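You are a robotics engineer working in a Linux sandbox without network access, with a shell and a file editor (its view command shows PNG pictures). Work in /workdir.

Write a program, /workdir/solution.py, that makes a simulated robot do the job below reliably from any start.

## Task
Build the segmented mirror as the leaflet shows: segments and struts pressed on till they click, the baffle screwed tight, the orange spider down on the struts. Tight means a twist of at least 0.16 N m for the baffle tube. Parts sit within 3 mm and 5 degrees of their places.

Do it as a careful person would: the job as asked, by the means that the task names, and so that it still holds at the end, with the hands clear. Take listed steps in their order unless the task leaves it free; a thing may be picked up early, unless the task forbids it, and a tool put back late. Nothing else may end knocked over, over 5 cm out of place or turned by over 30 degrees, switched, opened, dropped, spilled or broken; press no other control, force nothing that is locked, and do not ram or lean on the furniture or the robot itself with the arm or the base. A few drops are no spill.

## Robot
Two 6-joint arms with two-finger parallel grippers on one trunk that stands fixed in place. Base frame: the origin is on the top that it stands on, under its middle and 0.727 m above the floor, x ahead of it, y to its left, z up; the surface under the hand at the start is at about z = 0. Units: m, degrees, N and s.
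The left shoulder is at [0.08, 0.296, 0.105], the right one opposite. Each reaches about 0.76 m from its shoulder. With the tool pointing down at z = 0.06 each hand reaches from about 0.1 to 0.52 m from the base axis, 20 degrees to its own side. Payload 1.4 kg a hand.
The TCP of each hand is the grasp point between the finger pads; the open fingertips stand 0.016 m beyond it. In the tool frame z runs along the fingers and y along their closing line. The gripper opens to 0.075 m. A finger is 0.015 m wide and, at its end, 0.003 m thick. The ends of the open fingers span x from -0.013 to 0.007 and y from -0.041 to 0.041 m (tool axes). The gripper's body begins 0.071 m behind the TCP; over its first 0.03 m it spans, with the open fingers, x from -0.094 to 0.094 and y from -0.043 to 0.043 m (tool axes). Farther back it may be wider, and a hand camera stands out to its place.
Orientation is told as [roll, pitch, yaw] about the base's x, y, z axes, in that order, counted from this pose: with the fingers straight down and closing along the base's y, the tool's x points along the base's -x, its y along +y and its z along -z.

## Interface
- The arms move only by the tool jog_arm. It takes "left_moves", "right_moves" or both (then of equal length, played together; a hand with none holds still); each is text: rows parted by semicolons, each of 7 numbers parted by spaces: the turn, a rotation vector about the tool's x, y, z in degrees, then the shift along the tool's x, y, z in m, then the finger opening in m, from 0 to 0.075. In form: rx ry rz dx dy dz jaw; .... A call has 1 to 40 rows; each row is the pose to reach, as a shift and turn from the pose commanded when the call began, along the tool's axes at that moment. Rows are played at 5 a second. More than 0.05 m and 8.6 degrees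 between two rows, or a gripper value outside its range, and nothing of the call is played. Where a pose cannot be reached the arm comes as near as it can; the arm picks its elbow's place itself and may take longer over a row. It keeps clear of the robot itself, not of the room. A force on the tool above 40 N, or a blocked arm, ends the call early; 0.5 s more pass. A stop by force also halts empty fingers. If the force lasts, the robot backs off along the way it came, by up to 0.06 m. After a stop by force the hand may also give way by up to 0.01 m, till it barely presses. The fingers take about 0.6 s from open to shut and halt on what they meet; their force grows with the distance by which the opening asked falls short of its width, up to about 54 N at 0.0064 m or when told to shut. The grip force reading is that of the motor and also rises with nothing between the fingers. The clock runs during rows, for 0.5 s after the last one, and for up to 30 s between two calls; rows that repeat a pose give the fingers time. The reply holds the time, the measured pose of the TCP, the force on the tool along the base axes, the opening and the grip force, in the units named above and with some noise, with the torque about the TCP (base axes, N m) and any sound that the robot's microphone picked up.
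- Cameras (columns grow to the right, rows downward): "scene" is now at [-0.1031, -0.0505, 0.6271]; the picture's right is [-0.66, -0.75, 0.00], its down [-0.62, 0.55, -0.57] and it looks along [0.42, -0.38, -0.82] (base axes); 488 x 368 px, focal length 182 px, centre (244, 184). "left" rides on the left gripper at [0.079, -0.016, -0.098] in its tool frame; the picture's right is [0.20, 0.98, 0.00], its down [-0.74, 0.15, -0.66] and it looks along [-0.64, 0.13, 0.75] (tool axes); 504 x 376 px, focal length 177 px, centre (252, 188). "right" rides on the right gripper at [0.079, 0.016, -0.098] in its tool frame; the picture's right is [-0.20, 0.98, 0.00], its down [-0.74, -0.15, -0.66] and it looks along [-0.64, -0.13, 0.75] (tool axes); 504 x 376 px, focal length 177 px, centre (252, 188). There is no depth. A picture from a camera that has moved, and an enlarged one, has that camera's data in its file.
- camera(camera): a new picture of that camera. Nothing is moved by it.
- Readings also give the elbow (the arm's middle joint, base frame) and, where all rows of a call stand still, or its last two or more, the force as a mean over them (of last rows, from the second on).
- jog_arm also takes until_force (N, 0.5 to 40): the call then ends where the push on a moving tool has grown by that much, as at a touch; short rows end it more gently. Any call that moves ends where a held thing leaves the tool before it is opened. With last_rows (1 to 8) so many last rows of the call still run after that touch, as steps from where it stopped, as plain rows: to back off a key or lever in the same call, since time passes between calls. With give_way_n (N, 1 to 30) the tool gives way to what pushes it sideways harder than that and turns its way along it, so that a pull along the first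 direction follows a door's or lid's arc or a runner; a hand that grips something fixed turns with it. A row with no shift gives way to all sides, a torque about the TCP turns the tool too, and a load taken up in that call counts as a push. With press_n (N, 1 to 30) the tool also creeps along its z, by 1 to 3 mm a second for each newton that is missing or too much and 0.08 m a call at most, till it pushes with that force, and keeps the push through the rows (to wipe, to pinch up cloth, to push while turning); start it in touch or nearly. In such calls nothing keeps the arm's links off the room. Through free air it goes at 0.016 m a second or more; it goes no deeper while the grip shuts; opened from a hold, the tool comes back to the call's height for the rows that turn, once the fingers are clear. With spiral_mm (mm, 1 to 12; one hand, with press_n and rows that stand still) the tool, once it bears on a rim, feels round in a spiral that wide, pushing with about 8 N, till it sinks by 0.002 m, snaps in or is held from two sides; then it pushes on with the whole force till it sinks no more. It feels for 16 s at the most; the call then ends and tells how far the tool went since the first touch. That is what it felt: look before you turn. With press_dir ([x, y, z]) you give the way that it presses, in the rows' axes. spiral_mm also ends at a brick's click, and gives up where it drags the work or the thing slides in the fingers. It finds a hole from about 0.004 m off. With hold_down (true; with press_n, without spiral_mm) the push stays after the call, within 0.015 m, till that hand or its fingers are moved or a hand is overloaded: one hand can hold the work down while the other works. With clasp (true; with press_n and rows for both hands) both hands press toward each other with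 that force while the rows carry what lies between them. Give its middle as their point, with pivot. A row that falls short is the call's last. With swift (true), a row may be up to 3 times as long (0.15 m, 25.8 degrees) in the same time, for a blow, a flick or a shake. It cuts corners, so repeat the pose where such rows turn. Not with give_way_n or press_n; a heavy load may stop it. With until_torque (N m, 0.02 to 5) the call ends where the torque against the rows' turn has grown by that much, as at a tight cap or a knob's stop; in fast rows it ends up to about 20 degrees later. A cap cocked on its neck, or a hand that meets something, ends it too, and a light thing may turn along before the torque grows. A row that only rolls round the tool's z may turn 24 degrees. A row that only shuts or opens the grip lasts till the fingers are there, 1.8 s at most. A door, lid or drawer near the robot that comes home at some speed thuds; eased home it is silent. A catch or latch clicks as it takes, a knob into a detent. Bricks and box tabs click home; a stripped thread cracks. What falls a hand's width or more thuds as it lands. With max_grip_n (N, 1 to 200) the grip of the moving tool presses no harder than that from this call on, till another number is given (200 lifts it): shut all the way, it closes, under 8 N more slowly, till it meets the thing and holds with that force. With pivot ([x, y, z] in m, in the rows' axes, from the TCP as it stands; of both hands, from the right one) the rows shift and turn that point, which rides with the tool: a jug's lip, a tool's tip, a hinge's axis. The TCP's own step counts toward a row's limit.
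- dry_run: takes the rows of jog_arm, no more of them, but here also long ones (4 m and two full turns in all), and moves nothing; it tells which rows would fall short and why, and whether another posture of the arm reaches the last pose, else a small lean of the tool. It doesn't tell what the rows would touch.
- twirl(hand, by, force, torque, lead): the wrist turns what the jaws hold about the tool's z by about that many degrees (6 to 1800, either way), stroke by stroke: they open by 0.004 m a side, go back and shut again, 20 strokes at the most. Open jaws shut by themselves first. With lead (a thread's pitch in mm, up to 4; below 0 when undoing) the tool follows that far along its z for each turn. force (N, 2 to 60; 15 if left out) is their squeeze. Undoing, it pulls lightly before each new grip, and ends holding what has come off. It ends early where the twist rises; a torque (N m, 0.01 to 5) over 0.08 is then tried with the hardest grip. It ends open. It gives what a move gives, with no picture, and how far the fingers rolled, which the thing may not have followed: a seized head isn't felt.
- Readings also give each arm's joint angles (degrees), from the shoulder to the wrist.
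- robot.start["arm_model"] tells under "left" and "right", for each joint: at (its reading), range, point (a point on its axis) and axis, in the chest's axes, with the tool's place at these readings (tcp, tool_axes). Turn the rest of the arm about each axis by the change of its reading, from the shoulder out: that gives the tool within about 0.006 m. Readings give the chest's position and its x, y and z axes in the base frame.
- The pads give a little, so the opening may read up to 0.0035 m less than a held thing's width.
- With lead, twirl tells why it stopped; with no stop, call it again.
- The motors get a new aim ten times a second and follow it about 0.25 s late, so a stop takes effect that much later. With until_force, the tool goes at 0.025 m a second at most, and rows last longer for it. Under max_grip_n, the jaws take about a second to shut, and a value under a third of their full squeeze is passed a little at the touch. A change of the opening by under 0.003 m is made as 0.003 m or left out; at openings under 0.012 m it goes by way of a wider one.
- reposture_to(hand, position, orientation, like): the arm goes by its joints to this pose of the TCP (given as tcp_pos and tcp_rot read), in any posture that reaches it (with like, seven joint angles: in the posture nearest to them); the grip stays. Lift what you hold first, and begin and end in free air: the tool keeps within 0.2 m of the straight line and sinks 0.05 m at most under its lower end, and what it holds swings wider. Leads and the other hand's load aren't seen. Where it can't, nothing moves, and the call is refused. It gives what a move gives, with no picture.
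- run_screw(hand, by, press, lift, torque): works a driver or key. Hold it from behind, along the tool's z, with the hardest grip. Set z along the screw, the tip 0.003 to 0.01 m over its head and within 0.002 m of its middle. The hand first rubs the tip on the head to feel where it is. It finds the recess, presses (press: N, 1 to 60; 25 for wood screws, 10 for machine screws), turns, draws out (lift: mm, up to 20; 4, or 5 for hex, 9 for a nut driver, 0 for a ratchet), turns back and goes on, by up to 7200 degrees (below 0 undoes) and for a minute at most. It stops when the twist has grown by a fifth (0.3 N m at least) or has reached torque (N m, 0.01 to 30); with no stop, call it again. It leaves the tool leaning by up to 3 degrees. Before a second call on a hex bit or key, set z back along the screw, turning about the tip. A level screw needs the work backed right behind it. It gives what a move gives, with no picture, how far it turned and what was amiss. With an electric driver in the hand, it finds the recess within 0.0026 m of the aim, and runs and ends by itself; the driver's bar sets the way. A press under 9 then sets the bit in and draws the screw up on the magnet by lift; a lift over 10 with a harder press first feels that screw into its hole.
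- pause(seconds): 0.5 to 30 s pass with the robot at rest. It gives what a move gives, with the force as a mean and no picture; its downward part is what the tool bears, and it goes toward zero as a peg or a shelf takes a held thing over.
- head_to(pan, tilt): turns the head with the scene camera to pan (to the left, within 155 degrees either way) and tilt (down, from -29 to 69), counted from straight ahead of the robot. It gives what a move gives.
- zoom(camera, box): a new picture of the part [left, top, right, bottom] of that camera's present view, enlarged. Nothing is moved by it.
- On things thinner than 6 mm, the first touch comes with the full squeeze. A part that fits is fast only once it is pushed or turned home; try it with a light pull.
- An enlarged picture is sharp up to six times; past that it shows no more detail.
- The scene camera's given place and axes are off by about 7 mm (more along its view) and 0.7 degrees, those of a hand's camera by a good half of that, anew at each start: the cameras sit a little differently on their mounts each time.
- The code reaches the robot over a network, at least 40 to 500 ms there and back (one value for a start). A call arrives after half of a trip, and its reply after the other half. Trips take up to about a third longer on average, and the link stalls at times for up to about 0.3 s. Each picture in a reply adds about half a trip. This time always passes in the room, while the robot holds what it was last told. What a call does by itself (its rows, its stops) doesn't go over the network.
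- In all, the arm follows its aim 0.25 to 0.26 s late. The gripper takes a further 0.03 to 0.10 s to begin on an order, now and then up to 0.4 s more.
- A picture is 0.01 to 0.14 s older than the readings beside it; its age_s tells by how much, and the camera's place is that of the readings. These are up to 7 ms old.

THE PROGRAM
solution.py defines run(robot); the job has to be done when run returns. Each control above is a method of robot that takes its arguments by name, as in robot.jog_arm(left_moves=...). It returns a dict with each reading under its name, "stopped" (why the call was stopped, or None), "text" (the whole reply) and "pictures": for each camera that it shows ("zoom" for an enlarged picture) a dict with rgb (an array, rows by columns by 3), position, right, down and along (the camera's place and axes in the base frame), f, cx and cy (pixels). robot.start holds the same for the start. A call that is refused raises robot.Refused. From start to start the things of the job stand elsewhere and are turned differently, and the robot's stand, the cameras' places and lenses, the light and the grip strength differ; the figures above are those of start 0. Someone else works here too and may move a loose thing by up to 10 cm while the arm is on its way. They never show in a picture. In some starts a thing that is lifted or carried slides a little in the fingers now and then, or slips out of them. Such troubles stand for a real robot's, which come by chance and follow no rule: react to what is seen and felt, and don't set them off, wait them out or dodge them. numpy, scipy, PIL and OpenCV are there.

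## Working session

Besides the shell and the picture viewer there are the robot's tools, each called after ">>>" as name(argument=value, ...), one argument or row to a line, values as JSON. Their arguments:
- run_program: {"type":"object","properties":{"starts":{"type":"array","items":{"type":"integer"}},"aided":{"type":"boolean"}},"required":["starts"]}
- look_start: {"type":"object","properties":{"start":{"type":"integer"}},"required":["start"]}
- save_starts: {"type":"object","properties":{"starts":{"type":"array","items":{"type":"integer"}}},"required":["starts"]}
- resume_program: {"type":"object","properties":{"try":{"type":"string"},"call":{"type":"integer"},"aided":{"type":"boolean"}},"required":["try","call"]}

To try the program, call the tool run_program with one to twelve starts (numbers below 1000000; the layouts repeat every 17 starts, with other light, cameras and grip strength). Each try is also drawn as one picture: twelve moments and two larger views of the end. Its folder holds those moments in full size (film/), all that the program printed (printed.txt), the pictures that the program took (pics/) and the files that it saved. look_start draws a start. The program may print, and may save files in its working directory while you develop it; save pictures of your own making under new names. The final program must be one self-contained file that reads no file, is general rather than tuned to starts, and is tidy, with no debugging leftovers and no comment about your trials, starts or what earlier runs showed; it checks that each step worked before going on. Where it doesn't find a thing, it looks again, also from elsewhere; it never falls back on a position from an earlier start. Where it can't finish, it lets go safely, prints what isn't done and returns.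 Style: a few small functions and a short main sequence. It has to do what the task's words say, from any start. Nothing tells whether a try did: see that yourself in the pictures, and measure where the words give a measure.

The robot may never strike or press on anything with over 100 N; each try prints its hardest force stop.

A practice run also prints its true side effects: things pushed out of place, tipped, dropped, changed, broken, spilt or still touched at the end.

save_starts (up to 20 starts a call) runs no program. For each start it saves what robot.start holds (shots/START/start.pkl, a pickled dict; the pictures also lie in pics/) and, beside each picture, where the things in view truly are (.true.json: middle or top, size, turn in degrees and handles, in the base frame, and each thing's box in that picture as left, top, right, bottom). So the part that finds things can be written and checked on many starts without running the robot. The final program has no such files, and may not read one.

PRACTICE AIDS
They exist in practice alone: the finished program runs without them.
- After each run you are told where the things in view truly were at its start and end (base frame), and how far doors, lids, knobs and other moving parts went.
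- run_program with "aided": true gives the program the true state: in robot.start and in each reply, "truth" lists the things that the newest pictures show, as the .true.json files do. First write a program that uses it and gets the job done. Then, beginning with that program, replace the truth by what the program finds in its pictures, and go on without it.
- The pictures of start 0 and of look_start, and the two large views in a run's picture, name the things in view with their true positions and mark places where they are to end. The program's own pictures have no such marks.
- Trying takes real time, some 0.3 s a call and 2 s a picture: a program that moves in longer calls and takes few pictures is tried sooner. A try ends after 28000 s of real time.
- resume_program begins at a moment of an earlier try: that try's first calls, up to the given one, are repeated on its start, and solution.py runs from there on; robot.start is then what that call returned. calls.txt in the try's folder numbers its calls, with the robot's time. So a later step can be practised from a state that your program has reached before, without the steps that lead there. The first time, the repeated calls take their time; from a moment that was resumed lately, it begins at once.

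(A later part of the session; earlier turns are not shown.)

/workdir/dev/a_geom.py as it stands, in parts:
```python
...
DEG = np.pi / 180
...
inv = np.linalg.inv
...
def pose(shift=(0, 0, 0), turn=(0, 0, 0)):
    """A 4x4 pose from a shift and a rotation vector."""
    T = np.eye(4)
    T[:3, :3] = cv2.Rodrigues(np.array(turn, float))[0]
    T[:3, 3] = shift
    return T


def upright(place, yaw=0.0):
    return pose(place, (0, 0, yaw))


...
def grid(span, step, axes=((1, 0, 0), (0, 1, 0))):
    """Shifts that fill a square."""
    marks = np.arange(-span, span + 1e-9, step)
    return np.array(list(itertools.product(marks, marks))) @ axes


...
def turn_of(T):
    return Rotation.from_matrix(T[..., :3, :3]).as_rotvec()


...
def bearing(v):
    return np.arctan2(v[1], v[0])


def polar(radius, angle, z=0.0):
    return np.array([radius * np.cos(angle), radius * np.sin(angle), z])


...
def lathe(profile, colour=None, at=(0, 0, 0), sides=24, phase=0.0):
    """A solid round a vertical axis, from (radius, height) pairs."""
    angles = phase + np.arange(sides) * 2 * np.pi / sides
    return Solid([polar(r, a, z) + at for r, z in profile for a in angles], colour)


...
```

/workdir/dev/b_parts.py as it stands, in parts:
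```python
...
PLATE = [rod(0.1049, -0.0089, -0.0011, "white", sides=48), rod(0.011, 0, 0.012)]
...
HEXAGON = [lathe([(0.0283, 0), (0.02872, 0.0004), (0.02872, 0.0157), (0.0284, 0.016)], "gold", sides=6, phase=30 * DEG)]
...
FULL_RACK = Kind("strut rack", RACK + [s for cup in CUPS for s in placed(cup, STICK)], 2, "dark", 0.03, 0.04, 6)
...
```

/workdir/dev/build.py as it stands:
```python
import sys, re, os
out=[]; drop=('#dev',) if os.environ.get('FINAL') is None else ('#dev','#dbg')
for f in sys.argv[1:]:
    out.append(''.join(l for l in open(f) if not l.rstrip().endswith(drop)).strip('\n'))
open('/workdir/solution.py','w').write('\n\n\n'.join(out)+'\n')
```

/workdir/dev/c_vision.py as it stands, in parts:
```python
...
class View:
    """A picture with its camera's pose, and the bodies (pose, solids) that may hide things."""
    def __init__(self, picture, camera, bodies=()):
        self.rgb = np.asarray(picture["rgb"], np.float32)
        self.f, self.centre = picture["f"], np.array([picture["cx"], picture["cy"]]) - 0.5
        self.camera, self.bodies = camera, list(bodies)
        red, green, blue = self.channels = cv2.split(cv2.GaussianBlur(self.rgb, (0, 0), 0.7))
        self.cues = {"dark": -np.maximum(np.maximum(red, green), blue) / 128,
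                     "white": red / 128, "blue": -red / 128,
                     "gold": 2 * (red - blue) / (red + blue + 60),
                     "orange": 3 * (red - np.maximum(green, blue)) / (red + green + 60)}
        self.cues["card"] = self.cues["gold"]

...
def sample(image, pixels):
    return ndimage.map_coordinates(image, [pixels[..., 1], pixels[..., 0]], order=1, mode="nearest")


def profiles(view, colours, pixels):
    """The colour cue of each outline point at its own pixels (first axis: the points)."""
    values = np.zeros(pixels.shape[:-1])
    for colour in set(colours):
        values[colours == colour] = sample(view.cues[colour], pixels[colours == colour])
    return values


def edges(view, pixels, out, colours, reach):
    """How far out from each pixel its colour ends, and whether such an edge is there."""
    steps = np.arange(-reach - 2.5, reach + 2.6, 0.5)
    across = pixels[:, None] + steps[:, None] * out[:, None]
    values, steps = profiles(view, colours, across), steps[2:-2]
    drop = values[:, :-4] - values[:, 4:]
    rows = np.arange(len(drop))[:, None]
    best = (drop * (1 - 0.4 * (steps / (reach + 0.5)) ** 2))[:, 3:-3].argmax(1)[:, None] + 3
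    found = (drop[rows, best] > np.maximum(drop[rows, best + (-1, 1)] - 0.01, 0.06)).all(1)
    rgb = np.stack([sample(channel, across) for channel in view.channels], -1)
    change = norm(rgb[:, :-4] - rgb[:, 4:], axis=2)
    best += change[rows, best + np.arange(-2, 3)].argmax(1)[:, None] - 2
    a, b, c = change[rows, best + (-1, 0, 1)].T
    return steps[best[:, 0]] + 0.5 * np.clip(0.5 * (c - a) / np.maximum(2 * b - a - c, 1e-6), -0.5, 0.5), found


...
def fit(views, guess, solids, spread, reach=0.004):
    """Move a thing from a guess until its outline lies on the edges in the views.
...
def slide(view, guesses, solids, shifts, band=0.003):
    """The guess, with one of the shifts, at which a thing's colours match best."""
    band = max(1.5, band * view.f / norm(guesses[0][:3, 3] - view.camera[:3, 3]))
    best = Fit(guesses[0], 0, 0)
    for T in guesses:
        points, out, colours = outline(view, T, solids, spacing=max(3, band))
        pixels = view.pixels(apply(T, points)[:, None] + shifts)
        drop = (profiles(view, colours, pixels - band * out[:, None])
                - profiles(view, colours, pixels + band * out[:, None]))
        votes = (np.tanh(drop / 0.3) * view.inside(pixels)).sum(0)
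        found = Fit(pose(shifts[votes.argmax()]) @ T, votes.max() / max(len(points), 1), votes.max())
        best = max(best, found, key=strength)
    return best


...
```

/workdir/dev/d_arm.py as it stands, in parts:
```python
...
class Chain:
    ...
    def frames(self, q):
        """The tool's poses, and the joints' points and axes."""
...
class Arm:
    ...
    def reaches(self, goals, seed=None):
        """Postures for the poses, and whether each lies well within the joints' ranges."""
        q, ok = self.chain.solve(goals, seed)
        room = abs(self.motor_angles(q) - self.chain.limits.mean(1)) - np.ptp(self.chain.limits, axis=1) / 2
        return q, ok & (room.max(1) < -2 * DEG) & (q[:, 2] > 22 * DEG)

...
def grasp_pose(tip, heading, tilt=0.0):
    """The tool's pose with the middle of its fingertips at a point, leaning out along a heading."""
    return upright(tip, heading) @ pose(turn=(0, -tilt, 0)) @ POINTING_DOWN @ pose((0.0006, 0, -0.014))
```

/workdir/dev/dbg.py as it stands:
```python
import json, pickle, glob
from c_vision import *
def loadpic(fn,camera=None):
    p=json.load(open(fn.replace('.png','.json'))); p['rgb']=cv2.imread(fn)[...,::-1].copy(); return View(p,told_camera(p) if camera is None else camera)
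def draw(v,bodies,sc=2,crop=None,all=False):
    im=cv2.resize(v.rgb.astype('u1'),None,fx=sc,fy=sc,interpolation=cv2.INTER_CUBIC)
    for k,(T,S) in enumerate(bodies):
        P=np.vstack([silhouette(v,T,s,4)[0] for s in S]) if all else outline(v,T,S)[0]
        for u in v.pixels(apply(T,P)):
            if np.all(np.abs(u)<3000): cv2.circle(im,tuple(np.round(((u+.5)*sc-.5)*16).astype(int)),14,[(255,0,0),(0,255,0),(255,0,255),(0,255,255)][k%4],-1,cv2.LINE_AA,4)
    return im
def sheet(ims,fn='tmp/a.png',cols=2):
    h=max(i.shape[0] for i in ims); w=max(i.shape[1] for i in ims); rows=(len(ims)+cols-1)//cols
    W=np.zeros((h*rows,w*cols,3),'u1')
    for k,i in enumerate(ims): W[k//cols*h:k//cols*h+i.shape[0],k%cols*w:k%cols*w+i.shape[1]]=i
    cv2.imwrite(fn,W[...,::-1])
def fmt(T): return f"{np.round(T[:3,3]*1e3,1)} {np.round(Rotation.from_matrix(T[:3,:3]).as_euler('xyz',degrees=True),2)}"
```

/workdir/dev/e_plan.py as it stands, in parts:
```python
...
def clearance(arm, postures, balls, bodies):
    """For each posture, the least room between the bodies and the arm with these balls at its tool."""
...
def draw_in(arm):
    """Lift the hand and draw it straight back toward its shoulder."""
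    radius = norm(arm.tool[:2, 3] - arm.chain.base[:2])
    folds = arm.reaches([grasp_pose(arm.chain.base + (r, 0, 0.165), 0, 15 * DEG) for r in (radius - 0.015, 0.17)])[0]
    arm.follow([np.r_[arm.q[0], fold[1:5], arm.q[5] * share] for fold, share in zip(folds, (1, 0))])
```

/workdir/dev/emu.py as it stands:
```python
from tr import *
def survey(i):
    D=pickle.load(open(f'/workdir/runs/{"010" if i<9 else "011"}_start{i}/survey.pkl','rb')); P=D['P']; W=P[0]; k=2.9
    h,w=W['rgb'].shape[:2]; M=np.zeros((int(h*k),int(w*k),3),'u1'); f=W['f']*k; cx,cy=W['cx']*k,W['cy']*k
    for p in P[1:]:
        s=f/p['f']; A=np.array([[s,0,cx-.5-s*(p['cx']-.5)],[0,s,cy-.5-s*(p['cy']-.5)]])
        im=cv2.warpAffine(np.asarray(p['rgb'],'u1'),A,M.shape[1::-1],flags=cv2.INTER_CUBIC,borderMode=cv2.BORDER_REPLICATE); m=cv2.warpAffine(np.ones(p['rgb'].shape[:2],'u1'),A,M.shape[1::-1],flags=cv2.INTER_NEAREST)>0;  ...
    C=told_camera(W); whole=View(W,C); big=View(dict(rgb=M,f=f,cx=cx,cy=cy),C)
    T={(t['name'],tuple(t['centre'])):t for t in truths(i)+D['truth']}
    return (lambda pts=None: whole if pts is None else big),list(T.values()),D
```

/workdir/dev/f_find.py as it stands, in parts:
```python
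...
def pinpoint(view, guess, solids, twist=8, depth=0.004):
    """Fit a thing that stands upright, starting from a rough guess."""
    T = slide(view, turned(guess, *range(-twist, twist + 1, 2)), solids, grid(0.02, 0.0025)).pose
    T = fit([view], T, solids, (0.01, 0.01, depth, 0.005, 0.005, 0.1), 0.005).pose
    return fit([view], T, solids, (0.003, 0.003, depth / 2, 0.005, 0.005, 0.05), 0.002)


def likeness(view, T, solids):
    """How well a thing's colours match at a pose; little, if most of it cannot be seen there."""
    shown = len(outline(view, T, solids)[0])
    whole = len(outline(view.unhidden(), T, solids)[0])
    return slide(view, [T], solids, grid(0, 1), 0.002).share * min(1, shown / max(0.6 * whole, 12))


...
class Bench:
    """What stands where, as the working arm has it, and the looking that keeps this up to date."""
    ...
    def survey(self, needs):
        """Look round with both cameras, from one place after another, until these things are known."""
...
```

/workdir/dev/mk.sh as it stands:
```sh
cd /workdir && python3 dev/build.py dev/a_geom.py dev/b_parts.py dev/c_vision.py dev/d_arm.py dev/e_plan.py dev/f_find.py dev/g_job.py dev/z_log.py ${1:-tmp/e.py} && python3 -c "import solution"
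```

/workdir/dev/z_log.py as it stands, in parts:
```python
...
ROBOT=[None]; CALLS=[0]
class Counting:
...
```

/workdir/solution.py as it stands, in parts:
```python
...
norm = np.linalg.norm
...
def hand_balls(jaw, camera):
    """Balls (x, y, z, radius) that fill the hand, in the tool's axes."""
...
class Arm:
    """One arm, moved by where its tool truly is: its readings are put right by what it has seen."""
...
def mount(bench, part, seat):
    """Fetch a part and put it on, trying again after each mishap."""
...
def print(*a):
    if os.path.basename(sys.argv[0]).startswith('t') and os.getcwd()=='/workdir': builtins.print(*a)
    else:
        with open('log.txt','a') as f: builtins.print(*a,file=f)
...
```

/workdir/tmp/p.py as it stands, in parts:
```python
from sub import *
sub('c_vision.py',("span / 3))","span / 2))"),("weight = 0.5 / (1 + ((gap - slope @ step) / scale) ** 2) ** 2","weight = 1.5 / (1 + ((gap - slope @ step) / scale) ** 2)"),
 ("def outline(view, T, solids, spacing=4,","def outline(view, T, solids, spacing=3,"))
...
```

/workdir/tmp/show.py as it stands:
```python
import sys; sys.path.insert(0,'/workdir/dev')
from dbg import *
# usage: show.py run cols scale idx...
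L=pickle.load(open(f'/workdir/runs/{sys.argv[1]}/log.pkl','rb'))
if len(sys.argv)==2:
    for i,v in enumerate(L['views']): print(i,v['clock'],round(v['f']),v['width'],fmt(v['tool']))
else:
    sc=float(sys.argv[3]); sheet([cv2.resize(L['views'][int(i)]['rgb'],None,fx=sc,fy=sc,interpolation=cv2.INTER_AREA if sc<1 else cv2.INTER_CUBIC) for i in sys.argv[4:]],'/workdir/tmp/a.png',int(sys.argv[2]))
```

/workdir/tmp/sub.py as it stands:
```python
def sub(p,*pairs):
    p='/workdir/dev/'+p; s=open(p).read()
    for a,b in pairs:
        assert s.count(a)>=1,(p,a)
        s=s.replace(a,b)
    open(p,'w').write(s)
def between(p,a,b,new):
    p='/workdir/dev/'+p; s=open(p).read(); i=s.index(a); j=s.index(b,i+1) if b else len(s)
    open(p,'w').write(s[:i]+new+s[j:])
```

View /workdir/runs/019_start13/pics/024_zoom.png

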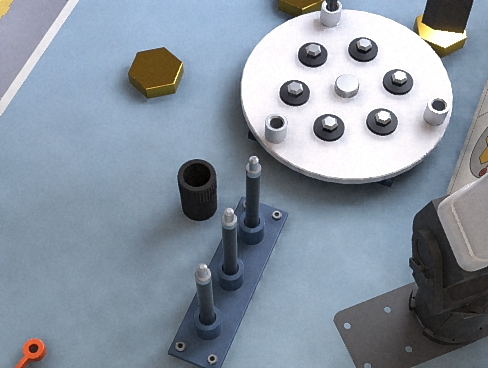

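```bash
cd /workdir && grep -n "known\|choose\|locate\|checkpoint\|mirror segment 0" runs/019_start3/log.txt | cut -c1-200; tail -22 runs/019_start3/log.txt | cut -c1-200; python3 tmp/show.py 019_start3 | tail -8; grep -h "out of reach" runs/019_start5/log.txt runs/019_start6/log.txt | cut -c1-500 | sed -n '1p;7p'
```

```text
12:    mirror segment 0.96 [188.5 -65.4   2.9] [ 0.17 -0.12  0.77] 0.92 114 0.95
13:    mirror segment 0.96 [281.1 -44.6   4.1] [ 0.02 -0.22 -3.45] 0.98 122 0.96
14:    mirror segment 0.96 [ 323.6 -198.4    2.9] [-0.14 -0.17 35.76] 0.96 91 0.96
15:    mirror segment 0.96 [ 103.9 -116.1  -31. ] [ 0.11 -0.2  26.45] 0.64 79 0.95
16:    mirror segment 0.95 [ 196.1 -166.3   -0.3] [-0.2  -0.63 51.73] 0.74 88 0.94
17:    mirror segment 0.5 [252.2  51.7   4.3] [  0.23  -0.28 -10.26] 0.95 122 0.62
24:  known mirror segment [188.5 -65.4   2.9] [ 0.17 -0.12  0.77] [(9, 'mirror segment')]
25:  known mirror segment [281.1 -44.6   4.1] [ 0.02 -0.22 -3.45] [(9, 'mirror segment')]
26:  known mirror segment [ 323.6 -198.4    2.9] [-0.14 -0.17 35.76] [(9, 'mirror segment')]
27:  known mirror segment [ 103.9 -116.1  -31. ] [ 0.11 -0.2  26.45] [(10, 'mirror segment')]
28:  known mirror segment [ 196.1 -166.3   -0.3] [-0.2  -0.63 51.73] [(9, 'mirror segment')]
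29:  known mirror segment [252.2  51.7   4.3] [  0.23  -0.28 -10.26] [(9, 'mirror segment')]
30:  known strut [ 256.  -596.7    6.8] [ 0.23 -0.01 89.71] [(10, 'carbon strut')]
31:  known strut [ 256.2 -546.7    6.8] [ 0.23 -0.01 89.71] [(10, 'carbon strut')]
32:  known strut [ 256.5 -496.7    6.9] [ 0.23 -0.01 89.71] [(10, 'carbon strut')]
33:  known baffle tube [ 377.9 -529.5   -1. ] [-0.19  0.15 -0.9 ] [(7, 'baffle tube')]
34:  known spider [ 217.7 -741.9    5.4] [-0.59  0.49 81.64] [(16, 'secondary mirror spider')]
36:== checkpoint 0 call 40 clock 92.9
37:  choose mirror segment [252.2  51.7   4.3] [  0.23  -0.28 -10.26] tilt 10 score 1.29
38:    locate [ 1.   1.5 -2.8] [ 0.19 -0.19 -0.54] 0.91 119 0.84
39:    locate [ 1.1 -0.5  0.1] [ 0.08 -0.13 -0.12] 0.79 106 0.81
57:== checkpoint 1 call 83 clock 166.4
58:  choose mirror segment [ 196.1 -166.3   -0.3] [-0.2  -0.63 51.73] tilt 10 score 1.31
59:    locate [-0.8 -0.6 -0.2] [ 0.06  0.26 -0.15] 0.85 101 0.8
60:    locate [ 0.1 -0.1 -0.1] [ 0.19  0.2  -0.19] 0.84 100 0.81
78:== checkpoint 2 call 118 clock 208.9
79:  choose mirror segment [281.1 -44.6   4.1] [ 0.02 -0.22 -3.45] tilt 10 score 1.09
80:    locate [ 1.6  0.3 -4. ] [-0.    0.08 -0.14] 0.76 99 0.7
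81:    locate [ 1.2 -0.4 -0.4] [-0.06  0.22 -0.14] 0.78 104 0.67
99:== checkpoint 3 call 154 clock 253.5
100:  choose mirror segment [188.5 -65.4   2.9] [ 0.17 -0.12  0.77] tilt 10 score 1.27
101:    locate [ 1.2  0.3 -2.9] [-0.29  0.04 -0.26] 0.9 119 0.93
102:    locate [ 1.1 -0.1 -0.1] [-0.15  0.16 -0.25] 0.9 120 0.94
121:== checkpoint 4 call 192 clock 303.2
122:  choose mirror segment [ 323.6 -198.4    2.9] [-0.14 -0.17 35.76] tilt 10 score 1.21
123:    locate [-0.1 -0.7 -2.1] [-0.    0.01 -0.07] 0.46 40 0.14
124:    mirror segment 0.21 [ 324.4 -198.1    0.1] [ 0.17 -0.02 36.03] 0.63 62 0.19
      lower [-1.7  0.2 10.6] lag 0.2 [ 1.1 -0.1  1.3]
      lower [-0.7  0.4  9.2] lag 0.8 [1.1 1.9 1.9]
      lower [0.3 0.1 8. ] lag 1.5 [0.8 0.3 0.9]
      lower [-0.4 -0.3  5.7] lag 1.2 [-0.8  0.8  1. ]
      lower [-0.2 -0.2  3.9] lag 1.5 [-0.5  1.5  0.7]
      lower [0.  0.3 1.4] lag 1.0 [-0.1  0.1  1.1]
      lower [-0.3  0.4  0.7] lag 2.3 [3.  0.1 5.8]
      lower [-0.3 -0.2  0.5] lag 4.0 [-0.2  0.4 10.7]
   . 297.5 tool [ 284.2 -271.4   52.4] [-1.07 -9.54 -0.21] F [ 0.5 -0.5 15.8] w 0.0494 51.9 ['heard: snap']
      lower [-0.6 -0.  -0.7] lag 4.9 [ 0.5 -0.5 15.8]
      lower [-0.8 -0.5 -1.3] lag 6.3 [ 1.7  0.  22. ]
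== checkpoint 4 call 192 clock 303.2
  choose mirror segment [ 323.6 -198.4    2.9] [-0.14 -0.17 35.76] tilt 10 score 1.21
    locate [-0.1 -0.7 -2.1] [-0.    0.01 -0.07] 0.46 40 0.14
    mirror segment 0.21 [ 324.4 -198.1    0.1] [ 0.17 -0.02 36.03] 0.63 62 0.19
the mirror segment was not where it had been; trying again
no mirror segment can be gripped; trying again
no mirror segment can be gripped; trying again
no mirror segment can be gripped; trying again
no mirror segment can be gripped; trying again
no mirror segment can be gripped; trying again
FAILED the mirror segment could not be put on
34 263.5 374 0.0644 [188.9 -73.   52.2] [-179.97   10.11  -89.6 ]
35 269.1 482 0.0494 [190.2 -67.7  52.8] [-179.96    9.97  -89.61]
36 274.2 340 0.0494 [ 286.5 -268.3   85.7] [-179.66   10.27  179.98]
37 280.6 352 0.0494 [ 285.7 -271.2   72.4] [-178.94    9.82  179.82]
38 289.0 362 0.0494 [ 285.  -270.8   65.7] [-178.92    9.85  179.9 ]
39 307.2 427 0.0644 [ 315.2 -211.1   87.6] [-179.98    9.79 -114.52]
40 307.2 177 0.0644 [ 315.3 -211.1   87.6] [-179.98    9.79 -114.52]
41 307.2 486 0.0644 [ 315.3 -211.1   87.6] [-179.97    9.8  -114.52]
   . 271.3 tool [125.6 172.6  76.1] [   0.1    -9.67 -109.04] F [1.6 0.1 2.2] w 0.0643 0.1 ["left hand out of reach, approached as far as the arm can: row 3 (row 3: the arm would meet the robot's body; short by 0.012 m and 0.0 degrees)"]
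   . 286.3 tool [ 221.7 -248.1   37.2] [ 0.06 -9.78 38.75] F [ 1.3 -0.9  2.6] w 0.0644 0.1 ["right hand out of reach, approached as far as the arm can: row 3 (row 3: the arm would meet the robot's body; short by 0.005 m and 0.0 degrees)"]
```

```bash
cd /workdir && python3 tmp/show.py 019_start3 3 1 39 40 41
```

```text
(no output)
```

View /workdir/tmp/a.png

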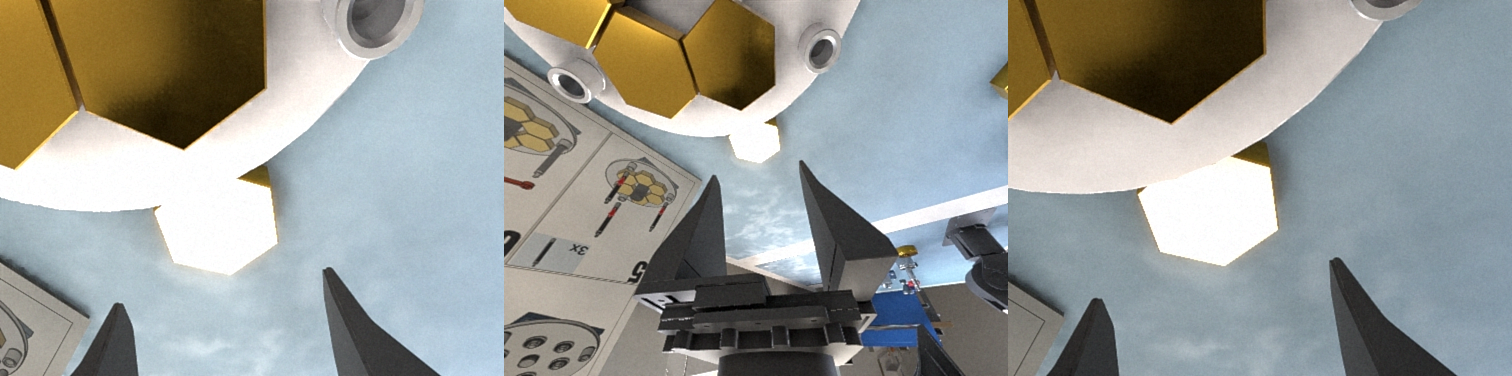

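```bash
cd /workdir && cat > tmp/e_dry.py <<'E'
def run(robot):
    global VERB; VERB=False
    robot=ROBOT[0]=Counting(robot); b=Bench(robot); out=[]
    rng=np.random.default_rng(0)
    for arm in b.arms: draw_in(arm)
    arm=b.arms[1]
    while len(out)<700:
        far=len(out)>=550
        way=rng.uniform(-130,150)*DEG if far else rng.uniform(-60,60)*DEG
        r=rng.uniform(.15,.45) if far else rng.uniform(.09,.27)
        G=grasp_pose(arm.chain.base+polar(r,way,rng.uniform(.005,.15)),way+rng.uniform(-110,110)*DEG,rng.choice([-30,0,10,20,30,45])*DEG)
        q,ok=arm.reaches(G)
        if not ok[0]: continue
        up=arm.q.copy(); up[0]=q[0,0]; up[5]=q[0,5]
        T=arm.chain.frames(np.vstack([np.linspace(arm.q,up,8)[1:],np.linspace(up,q[0],7)[1:]]))[0]
        rows=[np.r_[turn_of(t)/DEG,t[:3,3],0.064] for t in inv(arm.aim)@T]
        try: txt=robot.dry_run(right_moves=";".join(" ".join(f"{v:.5f}" for v in row) for row in rows))['text']
        except robot.Refused as e: txt='REFUSED '+str(e)
        out.append((q[0],txt))
    pickle.dump(out,open('dry.pkl','wb'))
E
sh dev/mk.sh tmp/e_dry.py
```

```text
(no output)
```

>>> run_program(
  starts=[2],
  aided=true,
)

```text
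start 2: the program ran to its end; ended at 42 s after 702 calls; force stops 0; side effects: none; picture: runs/020_start2/film.png
truly, at the start (base frame, m): secondary mirror spider middle [0.492, -0.609, 0.014], turned -174.0 degrees; mirror segment middle [0.169, 0.064, 0.008], turned -65.0 degrees; mirror segment middle [0.32, -0.135, 0.008], turned 53.0 degrees; mirror segment middle [0.319, -0.392, 0.008], turned 100.0 degrees; mirror segment middle [0.264, -0.047, 0.008], turned -121.0 degrees; mirror segment middle [0.163, -0.184, 0.008], turned 53.0 degrees; mirror segment middle [0.071, -0.12, 0.008], turned 94.0 degrees; baffle tube middle [0.382, -0.45, 0.028], turned 160.0 degrees; carbon strut middle [0.513, -0.4, 0.069], turned -45.0 degrees; carbon strut middle [0.548, -0.435, 0.069], turned -45.0 degrees; carbon strut middle [0.583, -0.47, 0.069], turned -45.0 degrees
truly, at the end (base frame, m): secondary mirror spider middle [0.492, -0.609, 0.014], turned -174.0 degrees; mirror segment middle [0.169, 0.064, 0.008], turned -65.0 degrees; mirror segment middle [0.32, -0.135, 0.008], turned 53.0 degrees; mirror segment middle [0.319, -0.392, 0.008], turned 100.0 degrees; mirror segment middle [0.264, -0.047, 0.008], turned -121.0 degrees; mirror segment middle [0.163, -0.184, 0.008], turned 53.0 degrees; mirror segment middle [0.071, -0.12, 0.008], turned 94.0 degrees; baffle tube middle [0.382, -0.45, 0.028], turned 160.0 degrees; carbon strut middle [0.513, -0.4, 0.069], turned -45.0 degrees; carbon strut middle [0.548, -0.435, 0.069], turned -45.0 degrees; carbon strut middle [0.583, -0.47, 0.069], turned -45.0 degrees; coil shield middle [-0.113, 0.156, 0.01], turned -45.0 degrees
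```

```bash
cd /workdir && cat > tmp/t_dry.py <<'E'
import pickle,re,collections,sys
sys.path.insert(0,'.')
from solution import *
D=pickle.load(open('runs/020_start2/dry.pkl','rb'))
c=collections.Counter(re.sub(r'[\d.]+','#',t.split('\n')[0])[:110] for q,t in D)
for k,v in c.most_common(12): print(v,k)
print([t for q,t in D if 'body' in t][0])
E
python3 tmp/t_dry.py
```

```text
552 every row is in reach
43 right hand would fall short: row # (row #: the arm would meet the robot's body; short by # m and # degrees; no
28 right hand would fall short: row #, # (row #: the arm would meet the robot's body; short by # m and # degrees;
25 right hand would fall short: row #, #, #, #, #, #, # (row #: joint # at its end (# is at the shoulder); short 
13 right hand would fall short: row #, #, # (row #: the arm would meet the robot's body; short by # m and # degre
10 right hand would fall short: row # (row #: joint # at its end (# is at the shoulder); short by # m and # degre
5 right hand would fall short: row #, #, #, #, #, #, #, # (row #: joint # at its end (# is at the shoulder); sho
4 right hand would fall short: row #, #, #, # (row #: the arm would meet the robot's body; short by # m and # de
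4 right hand would fall short: row #, # (row #: joint # at its end (# is at the shoulder); short by # m and # de
4 right hand would fall short: row #, #, #, #, # (row #: the arm would meet the robot's body; short by # m and #
3 right hand would fall short: row #, #, #, #, #, #, #, #, # (row #: joint # at its end (# is at the shoulder); 
3 right hand would fall short: row #, #, #, #, # (row #: joint # at its end (# is at the shoulder); short by # m
right hand would fall short: row 13 (row 13: the arm would meet the robot's body; short by 0.022 m and 4.0 degrees; no clear posture reaches the last pose from here; it does with the tool turned by [-2.0, 28.0, 11.0] degrees about the base axes)
```

```bash
cd /workdir && cat > tmp/t_dry.py <<'E'
import pickle,re,collections,sys
sys.path.insert(0,'.')
from solution import *
D=pickle.load(open('runs/020_start2/dry.pkl','rb'))
class R: pass
r=R(); r.start=pickle.load(open('shots/2/start.pkl','rb')); arm=Arm(r,'right')
print(np.degrees(arm.chain.limits).round(), arm.chain.points.round(3))
q=np.array([d[0] for d in D]); body=np.array(['body' in d[1] for d in D]); ok=np.array(['every row' in d[1] for d in D])
for qq,t in D:
    if 'joint' in t and 'body' not in t: print(np.degrees(qq).round(),t[:150]); 
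    if sum(1 for _ in [0])and len(t)>0 and np.random.rand()<0: break
E
python3 tmp/t_dry.py | head -24
```

```text
   . 0.0 tool [ 158.1 -538.9  131.6] [-0.3  0.4 -0.2] F [-0.2 -0.2  0. ] w 0.0749 0.1 []
[[-148.  173.]
 [ -88.  118.]
 [   2.  175.]
 [ -88.   88.]
 [   2.  178.]
 [-118.  118.]] [[ 0.06  -0.3    0.064]
 [ 0.07  -0.317  0.105]
 [ 0.073 -0.322  0.369]
 [ 0.203 -0.538  0.371]
 [ 0.223 -0.572  0.297]
 [ 0.203 -0.538  0.262]]
[ 47.  -4. 132.  49.  70. -83.] right hand would fall short: row 7, 8, 9, 10, 11, 12, 13 (row 7: joint 4 at its end (1 is at the shoulder); short by 0.032 m and 197.0 degrees; anothe
[ 75.  23. 113.  61. 115. -52.] right hand would fall short: row 7 (row 7: joint 4 at its end (1 is at the shoulder); short by 0.04 m and 228.0 degrees; another posture of the arm re
[ 75. -24. 142.  62.  90. -68.] right hand would fall short: row 7, 8, 9, 10, 11, 12, 13 (row 7: joint 4 at its end (1 is at the shoulder); short by 0.041 m and 216.0 degrees; no cle
[ 70. -19. 120.  79.  90. -77.] right hand would fall short: row 7, 8, 9, 10, 11, 12, 13 (row 7: joint 4 at its end (1 is at the shoulder); short by 0.041 m and 207.0 degrees; anothe
[ 46. -12. 112.  82.  70. -93.] right hand would fall short: row 7, 8, 9, 10, 11, 12, 13 (row 7: joint 4 at its end (1 is at the shoulder); short by 0.034 m and 188.0 degrees; anothe
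[ 61.  -7. 108.  77.  80. -83.] right hand would fall short: row 7, 8, 9, 10, 11, 12, 13 (row 7: joint 4 at its end (1 is at the shoulder); short by 0.037 m and 202.0 degrees; anothe
[  27.  -13.  128.   76.   46. -106.] right hand would fall short: row 7, 8, 9, 10, 11, 12, 13 (row 7: joint 4 at its end (1 is at the shoulder); short by 0.026 m and 165.0 degrees; anothe
[ 64. -22. 119.  83.  90. -72.] right hand would fall short: row 7, 8, 9, 10, 11, 12, 13 (row 7: joint 4 at its end (1 is at the shoulder); short by 0.038 m and 211.0 degrees; anothe
[ 44. -12. 122.  66.  70. -80.] right hand would fall short: row 7, 8, 9, 10, 11, 12, 13 (row 7: joint 4 at its end (1 is at the shoulder); short by 0.031 m and 198.0 degrees; anothe
[ 47. -11. 126.  67.  70. -96.] right hand would fall short: row 7, 8, 9, 10, 11, 12, 13 (row 7: joint 4 at its end (1 is at the shoulder); short by 0.034 m and 188.0 degrees; anothe
[  19.    3.  128.   63.   47. -109.] right hand would fall short: row 7, 8, 9, 10, 11, 12, 13 (row 7: joint 4 at its end (1 is at the shoulder); short by 0.023 m and 154.0 degrees; anothe
[ 33. -28. 132.  79.  70. -98.] right hand would fall short: row 7, 8, 9, 10, 11, 12, 13 (row 7: joint 4 at its end (1 is at the shoulder); short by 0.028 m and 177.0 degrees; anotheException ignored on flushing sys.stdout:
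BrokenPipeError: [Errno 32] Broken pipe
```

```bash
cd /workdir && cat > tmp/t_dry.py <<'E'
import pickle,re,collections,sys
sys.path.insert(0,'.')
from solution import *
import solution; solution.VERB=False
import matplotlib
E
python3 -c "import matplotlib" 2>&1; cat > tmp/t_dry.py <<'E'
import pickle,re,collections,sys
sys.path.insert(0,'.')
from solution import *
import solution; solution.VERB=False
D=pickle.load(open('runs/020_start2/dry.pkl','rb'))
class R: pass
r=R(); r.start=pickle.load(open('shots/2/start.pkl','rb')); arm=Arm(r,'right')
q=np.array([d[0] for d in D]); body=np.array(['body' in d[1] for d in D]); ok=np.array(['every row' in d[1] for d in D])
T,J,_=arm.chain.frames(q)
B=hand_balls(.064,arm.mount[:3,3]); C=B[:,:3]@T[:,:3,:3].swapaxes(1,2)+T[:,None,:3,3]
def room(pts): # pts (n,k,3)
    d=norm(C[:,:,None]-pts[:,None],axis=3)-B[:,3][None,:,None]
    return d.min((1,2)), d.min(2).argmin(1), d.min(1).argmin(1)
col=np.linspace(J[:,0]*(1,1,0),J[:,0]*(1,1,0)+(0,0,.105),5,axis=1); up=np.linspace(J[:,1],J[:,2],12,axis=1)
a,ia,ka=room(col); u,iu,ku=room(up)
m=np.minimum(a,u)
o=np.argsort(m)
for i in o:
    if (body[i] and m[i]>.045) or (ok[i] and m[i]<.062): print('BODY' if body[i] else 'ok  ',i,round(a[i]*1e3),ia[i],ka[i],'|',round(u[i]*1e3),iu[i],ku[i],np.degrees(q[i]).round(),re.findall(r'short by ([\d.]+)',D[i][1]))
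print(body.sum(),ok.sum())
E
python3 tmp/t_dry.py | head -120
```

```text
Traceback (most recent call last):
  File "<string>", line 1, in <module>
    import matplotlib
ModuleNotFoundError: No module named 'matplotlib'
ok   122 53 10 4 | 34 10 2 [-17. -53. 136.  67.  94.   8.] []
ok   511 83 31 2 | 35 10 4 [  1.   4. 130.  75.  95.  -9.] []
ok   34 84 10 4 | 38 10 3 [ 11. -23. 130.  73.  90.  -4.] []
ok   582 66 10 4 | 39 10 2 [ -4. -27. 133.  64.  90.  -2.] []
ok   352 73 10 4 | 40 10 3 [ -4. -35. 134.  72.  91.   8.] []
ok   484 63 10 4 | 40 10 3 [ 39. -52. 133.  73.  74. -31.] []
ok   485 89 31 4 | 41 10 5 [-22. -39. 123.  86.  88. -12.] []
ok   428 76 10 4 | 42 10 3 [-57. -50. 129.  72.  84. -11.] []
ok   99 71 10 4 | 43 10 2 [ 46. -29. 132.  67.  87. -19.] []
ok   120 58 10 4 | 44 10 1 [-16. -32. 141.  61.  93.  16.] []
ok   538 98 10 4 | 44 10 4 [-49. -37. 127.  80.  91.   4.] []
ok   517 58 90 4 | 44 90 0 [ 10. -55. 146.  67. 112.  44.] []
BODY 609 45 10 1 | 62 7 0 [-125.  -51.  165.   31.   60.  -35.] ['0.012']
ok   357 93 31 1 | 45 10 3 [ 59.   8. 130.  71.  98. -14.] []
ok   263 62 90 4 | 46 90 0 [ 40. -49. 145.  67. 115.  55.] []
ok   217 86 70 4 | 47 10 4 [-33. -30. 132.  79.  90.  12.] []
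BODY 521 67 90 4 | 47 90 0 [-48. -35. 142.  71. 110.  83.] ['0.012']
ok   179 101 31 3 | 47 10 5 [-36.   4. 121.  85.  94.  -6.] []
ok   276 64 10 4 | 49 10 1 [ 39. -43. 134.  59.  92.   3.] []
BODY 512 66 31 3 | 49 34 0 [ -0.  -7. 129.  85. 103. -23.] ['0.006']
ok   643 60 10 3 | 49 10 0 [  0. -46. 154.  45. 105.  27.] []
ok   424 82 10 4 | 49 10 3 [ 57. -59. 131.  80. 100.  18.] []
ok   394 66 10 4 | 50 10 1 [-30. -32. 136.  56.  93.   7.] []
ok   666 70 10 4 | 50 10 1 [ 97. -11. 136.  55.  90.   3.] []
BODY 647 52 10 3 | 50 10 0 [ -4. -45. 159.  39. 102.  21.] ['0.029']
ok   111 60 10 4 | 50 90 0 [-42. -55. 146.  66. 110.  40.] []
ok   403 97 10 4 | 51 10 3 [-16.  11. 129.  70.  88.   3.] []
ok   27 93 64 2 | 52 10 4 [ 35.   3. 126.  80.  87.   6.] []
ok   77 69 10 4 | 52 10 0 [-55. -34. 141.  47.  74. -30.] []
BODY 144 71 93 4 | 52 92 0 [ 41. -27. 146.  70. 119. 108.] ['0.009']
ok   278 67 10 4 | 53 10 0 [-22. -32. 147.  47.  98.  22.] []
BODY 268 73 59 4 | 53 59 0 [-67. -31. 143.  70.  70. -96.] ['0.014']
ok   334 63 10 4 | 54 10 1 [-60. -50. 138.  75.  65. -53.] []
ok   461 73 15 4 | 54 15 0 [ 54. -38. 154.  51. 105.  45.] []
ok   33 79 10 4 | 54 10 3 [-46. -44. 128.  67.  80. -17.] []
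ok   307 74 64 4 | 54 64 0 [-35. -31. 126.  85.  90.  34.] []
ok   72 67 10 4 | 55 15 0 [ 42. -26. 149.  57.  90.  28.] []
ok   347 74 90 4 | 55 90 0 [-40. -29. 138.  70.  90.  57.] []
ok   336 74 51 4 | 56 57 1 [ 29. -11. 136.  79. 110. -38.] []
ok   146 120 10 4 | 56 10 5 [  7. -23. 122.  81.  90.   3.] []
ok   58 75 10 4 | 57 10 1 [ 32. -17. 137.  59.  90. -30.] []
ok   157 93 10 4 | 57 10 3 [ 46. -36. 125.  70.  90.  -1.] []
ok   88 92 10 4 | 57 10 3 [  8. -25. 127.  69.  87. -19.] []
BODY 182 73 10 4 | 57 15 0 [-58. -33. 148.  57.  96.  33.] ['0.02']
ok   473 75 15 3 | 57 15 0 [-20. -44. 157.  46. 113.  47.] []
ok   309 115 10 4 | 57 10 4 [ 41.  13. 123.  74.  94.  -7.] []
ok   266 72 10 4 | 57 10 1 [-50. -35. 136.  63.  78. -36.] []
ok   339 77 10 4 | 57 10 1 [ -5. -28. 131.  57.  86. -10.] []
ok   1 75 10 4 | 58 10 1 [ 46. -37. 132.  55.  84. -11.] []
ok   423 68 10 4 | 58 10 0 [ 53. -39. 151.  51. 101.  33.] []
ok   188 78 57 4 | 58 57 0 [ 21. -31. 143.  66.  70. -85.] []
ok   535 77 79 4 | 58 70 0 [ -8. -36. 130.  80.  98.  55.] []
ok   137 76 87 4 | 59 88 0 [-43. -20. 136.  83.  66.  49.] []
ok   112 75 10 4 | 59 10 0 [-17. -53. 144.  59. 126.  46.] []
ok   255 76 15 4 | 59 15 0 [ 92. -38. 145.  69. 135.  83.] []
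ok   0 76 94 3 | 59 13 0 [ -2. -29. 149.  60.  90.  88.] []
ok   156 79 10 4 | 59 10 0 [ 20. -43. 146.  31.  86.  -4.] []
ok   332 88 31 4 | 59 10 4 [ 15. -28. 126.  82.  90. -28.] []
ok   210 85 10 4 | 59 10 2 [ 26. -29. 132.  68.  85. -31.] []
BODY 132 71 10 3 | 60 10 0 [-48. -43. 156.  24.  73. -18.] ['0.019']
ok   581 96 10 4 | 60 10 3 [ 16. -13. 126.  67.  90. -13.] []
ok   446 80 10 4 | 60 10 0 [  2. -11. 138.  43.  89.  -8.] []
ok   477 95 31 2 | 60 10 4 [ -2.   5. 128.  75. 102. -22.] []
ok   310 60 10 1 | 68 2 0 [-37. -55. 167.  28. 111.  23.] []
BODY 665 69 10 2 | 61 10 0 [ 12. -44. 158.  21.  84.  -6.] ['0.005']
BODY 177 79 93 3 | 61 93 0 [-72. -29. 148.  61.  90.  83.] ['0.018']
ok   496 79 10 4 | 61 10 0 [ 12. -48. 152.  34. 108.  19.] []
ok   319 78 90 4 | 61 90 0 [ -5. -42. 141.  67. 117.  61.] []
ok   271 83 10 4 | 61 10 2 [-23. -30. 134.  67.  93.  19.] []
ok   311 71 64 2 | 62 70 0 [ -9.  -1. 130.  79.  81.  15.] []
ok   449 81 31 4 | 62 31 0 [ 36. -30. 125.  86.  90. -51.] []
BODY 508 68 10 1 | 75 10 0 [-22. -42. 164.  14.  82.  -8.] ['0.017']
BODY 479 95 10 1 | 81 15 0 [ 63. -45. 162.  33. 125.  45.] ['0.025']
BODY 286 98 15 3 | 84 15 0 [ 53. -41. 161.  33. 127.  50.] ['0.012']
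BODY 661 144 10 4 | 115 10 2 [ 96. -13. 117.  56.  88.  -6.] ['0.02']
BODY 627 203 10 4 | 138 10 6 [ 91.   8.  99.  73.  90. -27.] ['0.025']
BODY 632 174 90 3 | 155 90 0 [ 89.  -1. 129.  53.  90.  63.] ['0.028']
BODY 626 207 10 4 | 156 10 5 [110.   9. 100.  61.  89.  -7.] ['0.029']
BODY 560 209 10 4 | 177 10 3 [ 94.   6. 107.  47.  89.  -4.] ['0.019']
BODY 625 225 64 4 | 182 90 5 [103.  -1.  97.  83.  90.  72.] ['0.012']
BODY 598 369 90 4 | 210 15 11 [94. 40. 54. 86. 90. 56.] ['0.009']
BODY 583 301 90 4 | 224 2 11 [100.  16.  82.  81. 100.  86.] ['0.004']
BODY 630 302 90 4 | 231 2 11 [121.  17.  86.  74. 110.  83.] ['0.016']
BODY 628 361 90 4 | 242 2 11 [120.  28.  77.  65. 118.  69.] ['0.042']
BODY 572 282 10 3 | 248 2 6 [ 90.  11. 116.  34. 114.  50.] ['0.041']
93 552
```

```bash
cd /workdir && cat >> tmp/t_dry.py <<'E'
print('-----')
for rad,top in ((.06,.16),(.065,.165),(.07,.17),(.075,.17)):
    foot=[lathe([(0.055,0),(rad,0.08),(rad,top-.03),(0.04,top)])]
    c=clearance(arm,q,B,[(pose(arm.chain.base),foot)])
    pred=(c>0)&(q[:,2]<155*DEG); near=np.arange(len(q))<550
    print(rad,top,'missed',[(i,round(c[i]*1e3),round(u[i]*1e3),ku[i]) for i in np.where(pred&body&near)[0]],'lost',(~pred&ok).sum(),'of',ok.sum())
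E
python3 tmp/t_dry.py | sed -n '/-----/,$p'
```

```text
-----
0.06 0.16 missed [(np.int64(121), 3, 43, np.int64(0)), (np.int64(144), 10, 52, np.int64(0)), (np.int64(177), 19, 61, np.int64(0)), (np.int64(182), 12, 57, np.int64(0)), (np.int64(268), 13, 53, np.int64(0)), (np.int64(512), 5, 49, np.int64(0)), (np.int64(521), 6, 47, np.int64(0)), (np.int64(542), 2, 45, np.int64(0))] lost 15 of 552
0.065 0.165 missed [(np.int64(144), 6, 52, np.int64(0)), (np.int64(177), 14, 61, np.int64(0)), (np.int64(182), 7, 57, np.int64(0)), (np.int64(268), 8, 53, np.int64(0)), (np.int64(512), 0, 49, np.int64(0)), (np.int64(521), 1, 47, np.int64(0))] lost 20 of 552
0.07 0.17 missed [(np.int64(144), 1, 52, np.int64(0)), (np.int64(177), 9, 61, np.int64(0)), (np.int64(182), 2, 57, np.int64(0)), (np.int64(268), 3, 53, np.int64(0))] lost 29 of 552
0.075 0.17 missed [(np.int64(177), 4, 61, np.int64(0))] lost 39 of 552
```

```bash
cd /workdir/tmp && cat > p1.py <<'E'
from sub import *
between('c_vision.py','def profiles(','def edges(','''def drops(view, colours, inner, outer):
    """How much more of its colour each outline point has at its inner pixels than at its outer ones."""
    drop = np.zeros(inner.shape[:-1])
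    for colour in set(colours):
        own = colours == colour
        across = lambda cue: sample(view.cues[cue], inner[own]) - sample(view.cues[cue], outer[own])
        drop[own] = across(colour) + (np.maximum(across("glare"), 0) if colour == "gold" else 0)
    return drop


''')
sub('c_vision.py',('''    values, steps = profiles(view, colours, across), steps[2:-2]
    drop = values[:, :-4] - values[:, 4:]
''','''    drop, steps = drops(view, colours, across[:, :-4], across[:, 4:]), steps[2:-2]
'''),('''        drop = (profiles(view, colours, pixels - band * out[:, None])
                - profiles(view, colours, pixels + band * out[:, None]))
''','''        drop = drops(view, colours, pixels - band * out[:, None], pixels + band * out[:, None])
'''),('''                     "gold": 2 * (red - blue) / (red + blue + 60),
''','''                     "gold": 2 * (red - blue) / (red + blue + 60),
                     "glare": np.maximum(np.minimum(red, green) - 225, 0) / 50,
'''))
E
python3 p1.py; cd /workdir; cat > tmp/t_rack.py <<'E'
import sys; sys.path.insert(0,'/workdir/dev')
from emu import *
import f_find
from f_find import pinpoint, likeness
for i in range(17):
    look,T,D=survey(i); st=[t for t in T if 'strut' in t['name']]
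    P=np.unique(np.array([t['centre'] for t in st]).round(3),axis=0)
    if len(P)!=3: print(i,'struts',len(P)); continue
    c=P.mean(0); G=upright((c[0],c[1],0),bearing(P[2]-P[0])); v=look(1)
    f=pinpoint(v,G,FULL_RACK.solids,8,0.008)
    out=[]
    for dx in (-.05,.05):
        g=fit([v],f.pose@pose((dx,0,0)),FULL_RACK.solids,(0.003,0.003,.002,0.005,0.005,0.05),0.003); out.append((round(g.share,2),round(likeness(v,g.pose,FULL_RACK.solids),2)))
    print(i,fmt(inv(G)@f.pose),round(f.share,2),f.count,round(likeness(v,f.pose,FULL_RACK.solids),2),out,'whole',round(slide(look(),[f.pose],FULL_RACK.solids,grid(.008,.004),.004).share,2))
E
python3 tmp/t_rack.py; python3 - <<'E'
import sys; sys.path.insert(0,'/workdir/dev')
from dbg import *
from f_find import pinpoint, likeness
from b_parts import *
L=pickle.load(open('/workdir/runs/019_start3/log.pkl','rb'))
for i in (39,41):
    l=L['views'][i]; v=View(dict(rgb=l['rgb'],f=l['f'],cx=l['centre'][0]+.5,cy=l['centre'][1]+.5),l['camera'],[(L['plate'],PLATE)])
    f=pinpoint(v,upright((.3236,-.1984,0),35.7*DEG),HEXAGON); print(fmt(f.pose),f.share,f.count,likeness(v,f.pose,HEXAGON))
E
```

```text
0 struts 2
1 [-5.4  2.4 -8.2] [0.06 0.63 0.61] 0.91 144 0.82 [(0.58, np.float64(0.47)), (0.54, np.float64(0.43))] whole 0.75
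2 [-4.  -3.9  2. ] [-0.09  0.03 -0.16] 0.9 140 0.78 [(0.54, np.float64(0.4)), (0.46, np.float64(0.34))] whole 0.73
3 [10.7  0.7 18.6] [-0.6  -0.51  0.36] 0.76 163 0.65 [(0.45, np.float64(0.39)), (0.57, np.float64(0.51))] whole 0.61
4 [ -7.5  -8.5 -15.9] [-0.5   0.58  0.08] 0.88 120 0.75 [(0.55, np.float64(0.4)), (0.46, np.float64(0.37))] whole 0.66
5 [-0.7  4.3 -1. ] [-0.17  0.07 -2.14] 0.19 32 0.12 [(0.06, np.float64(0.02)), (0.14, np.float64(0.05))] whole 0.13
6 [-11.8 -12.9  -8.2] [-0.42  0.8  -0.05] 0.87 131 0.69 [(0.52, np.float64(0.36)), (0.56, np.float64(0.35))] whole 0.66
7 [-2.1 -5.   6.5] [ 0.52  0.17 -0.28] 0.8 99 0.68 [(0.53, np.float64(0.35)), (0.52, np.float64(0.34))] whole 0.55
8 [ 2.4 -2.4  2.9] [-0.15  0.22  0.02] 0.92 165 0.79 [(0.55, np.float64(0.44)), (0.54, np.float64(0.41))] whole 0.72
9 [ 1.6 11.7 20.1] [0.97 0.73 0.09] 0.85 199 0.68 [(0.49, np.float64(0.4)), (0.52, np.float64(0.41))] whole 0.7
10 [-5.7 -2.  19.1] [ 0.64  0.27 -0.54] 0.89 139 0.76 [(0.54, np.float64(0.41)), (0.51, np.float64(0.39))] whole 0.69
11 [  7.6 -11.9 -13.8] [-0.04  0.   -7.08] 0.14 20 0.14 [(0.1, np.float64(0.08)), (0.17, np.float64(0.15))] whole 0.18
12 [ -5.8 -14.2   9.9] [-0.4   0.16 -0.33] 0.83 104 0.68 [(0.48, np.float64(0.39)), (0.43, np.float64(0.33))] whole 0.54
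13 [-0.3  5.4  3.3] [ 0.22 -0.62  0.39] 0.83 160 0.67 [(0.48, np.float64(0.37)), (0.56, np.float64(0.43))] whole 0.7
14 [-12.5  14.3   1.6] [0.51 0.32 1.13] 0.91 123 0.71 [(0.54, np.float64(0.4)), (0.46, np.float64(0.34))] whole 0.69
15 [-3.9 -9.9 14.8] [-0.86 -0.45  0.28] 0.86 137 0.73 [(0.55, np.float64(0.37)), (0.45, np.float64(0.33))] whole 0.6
16 [-8.1 -3.7 10.2] [-0.08  0.09  0.7 ] 0.88 112 0.7 [(0.5, np.float64(0.37)), (0.45, np.float64(0.33))] whole 0.61
[ 325.2 -196.7   -1.8] [ 0.1  -0.09 35.76] 0.9080459770114943 79 0.952007790279696
[ 325.2 -196.9   -1.9] [ 0.2  -0.04 35.58] 0.8041237113402062 78 0.9529336768516948
```

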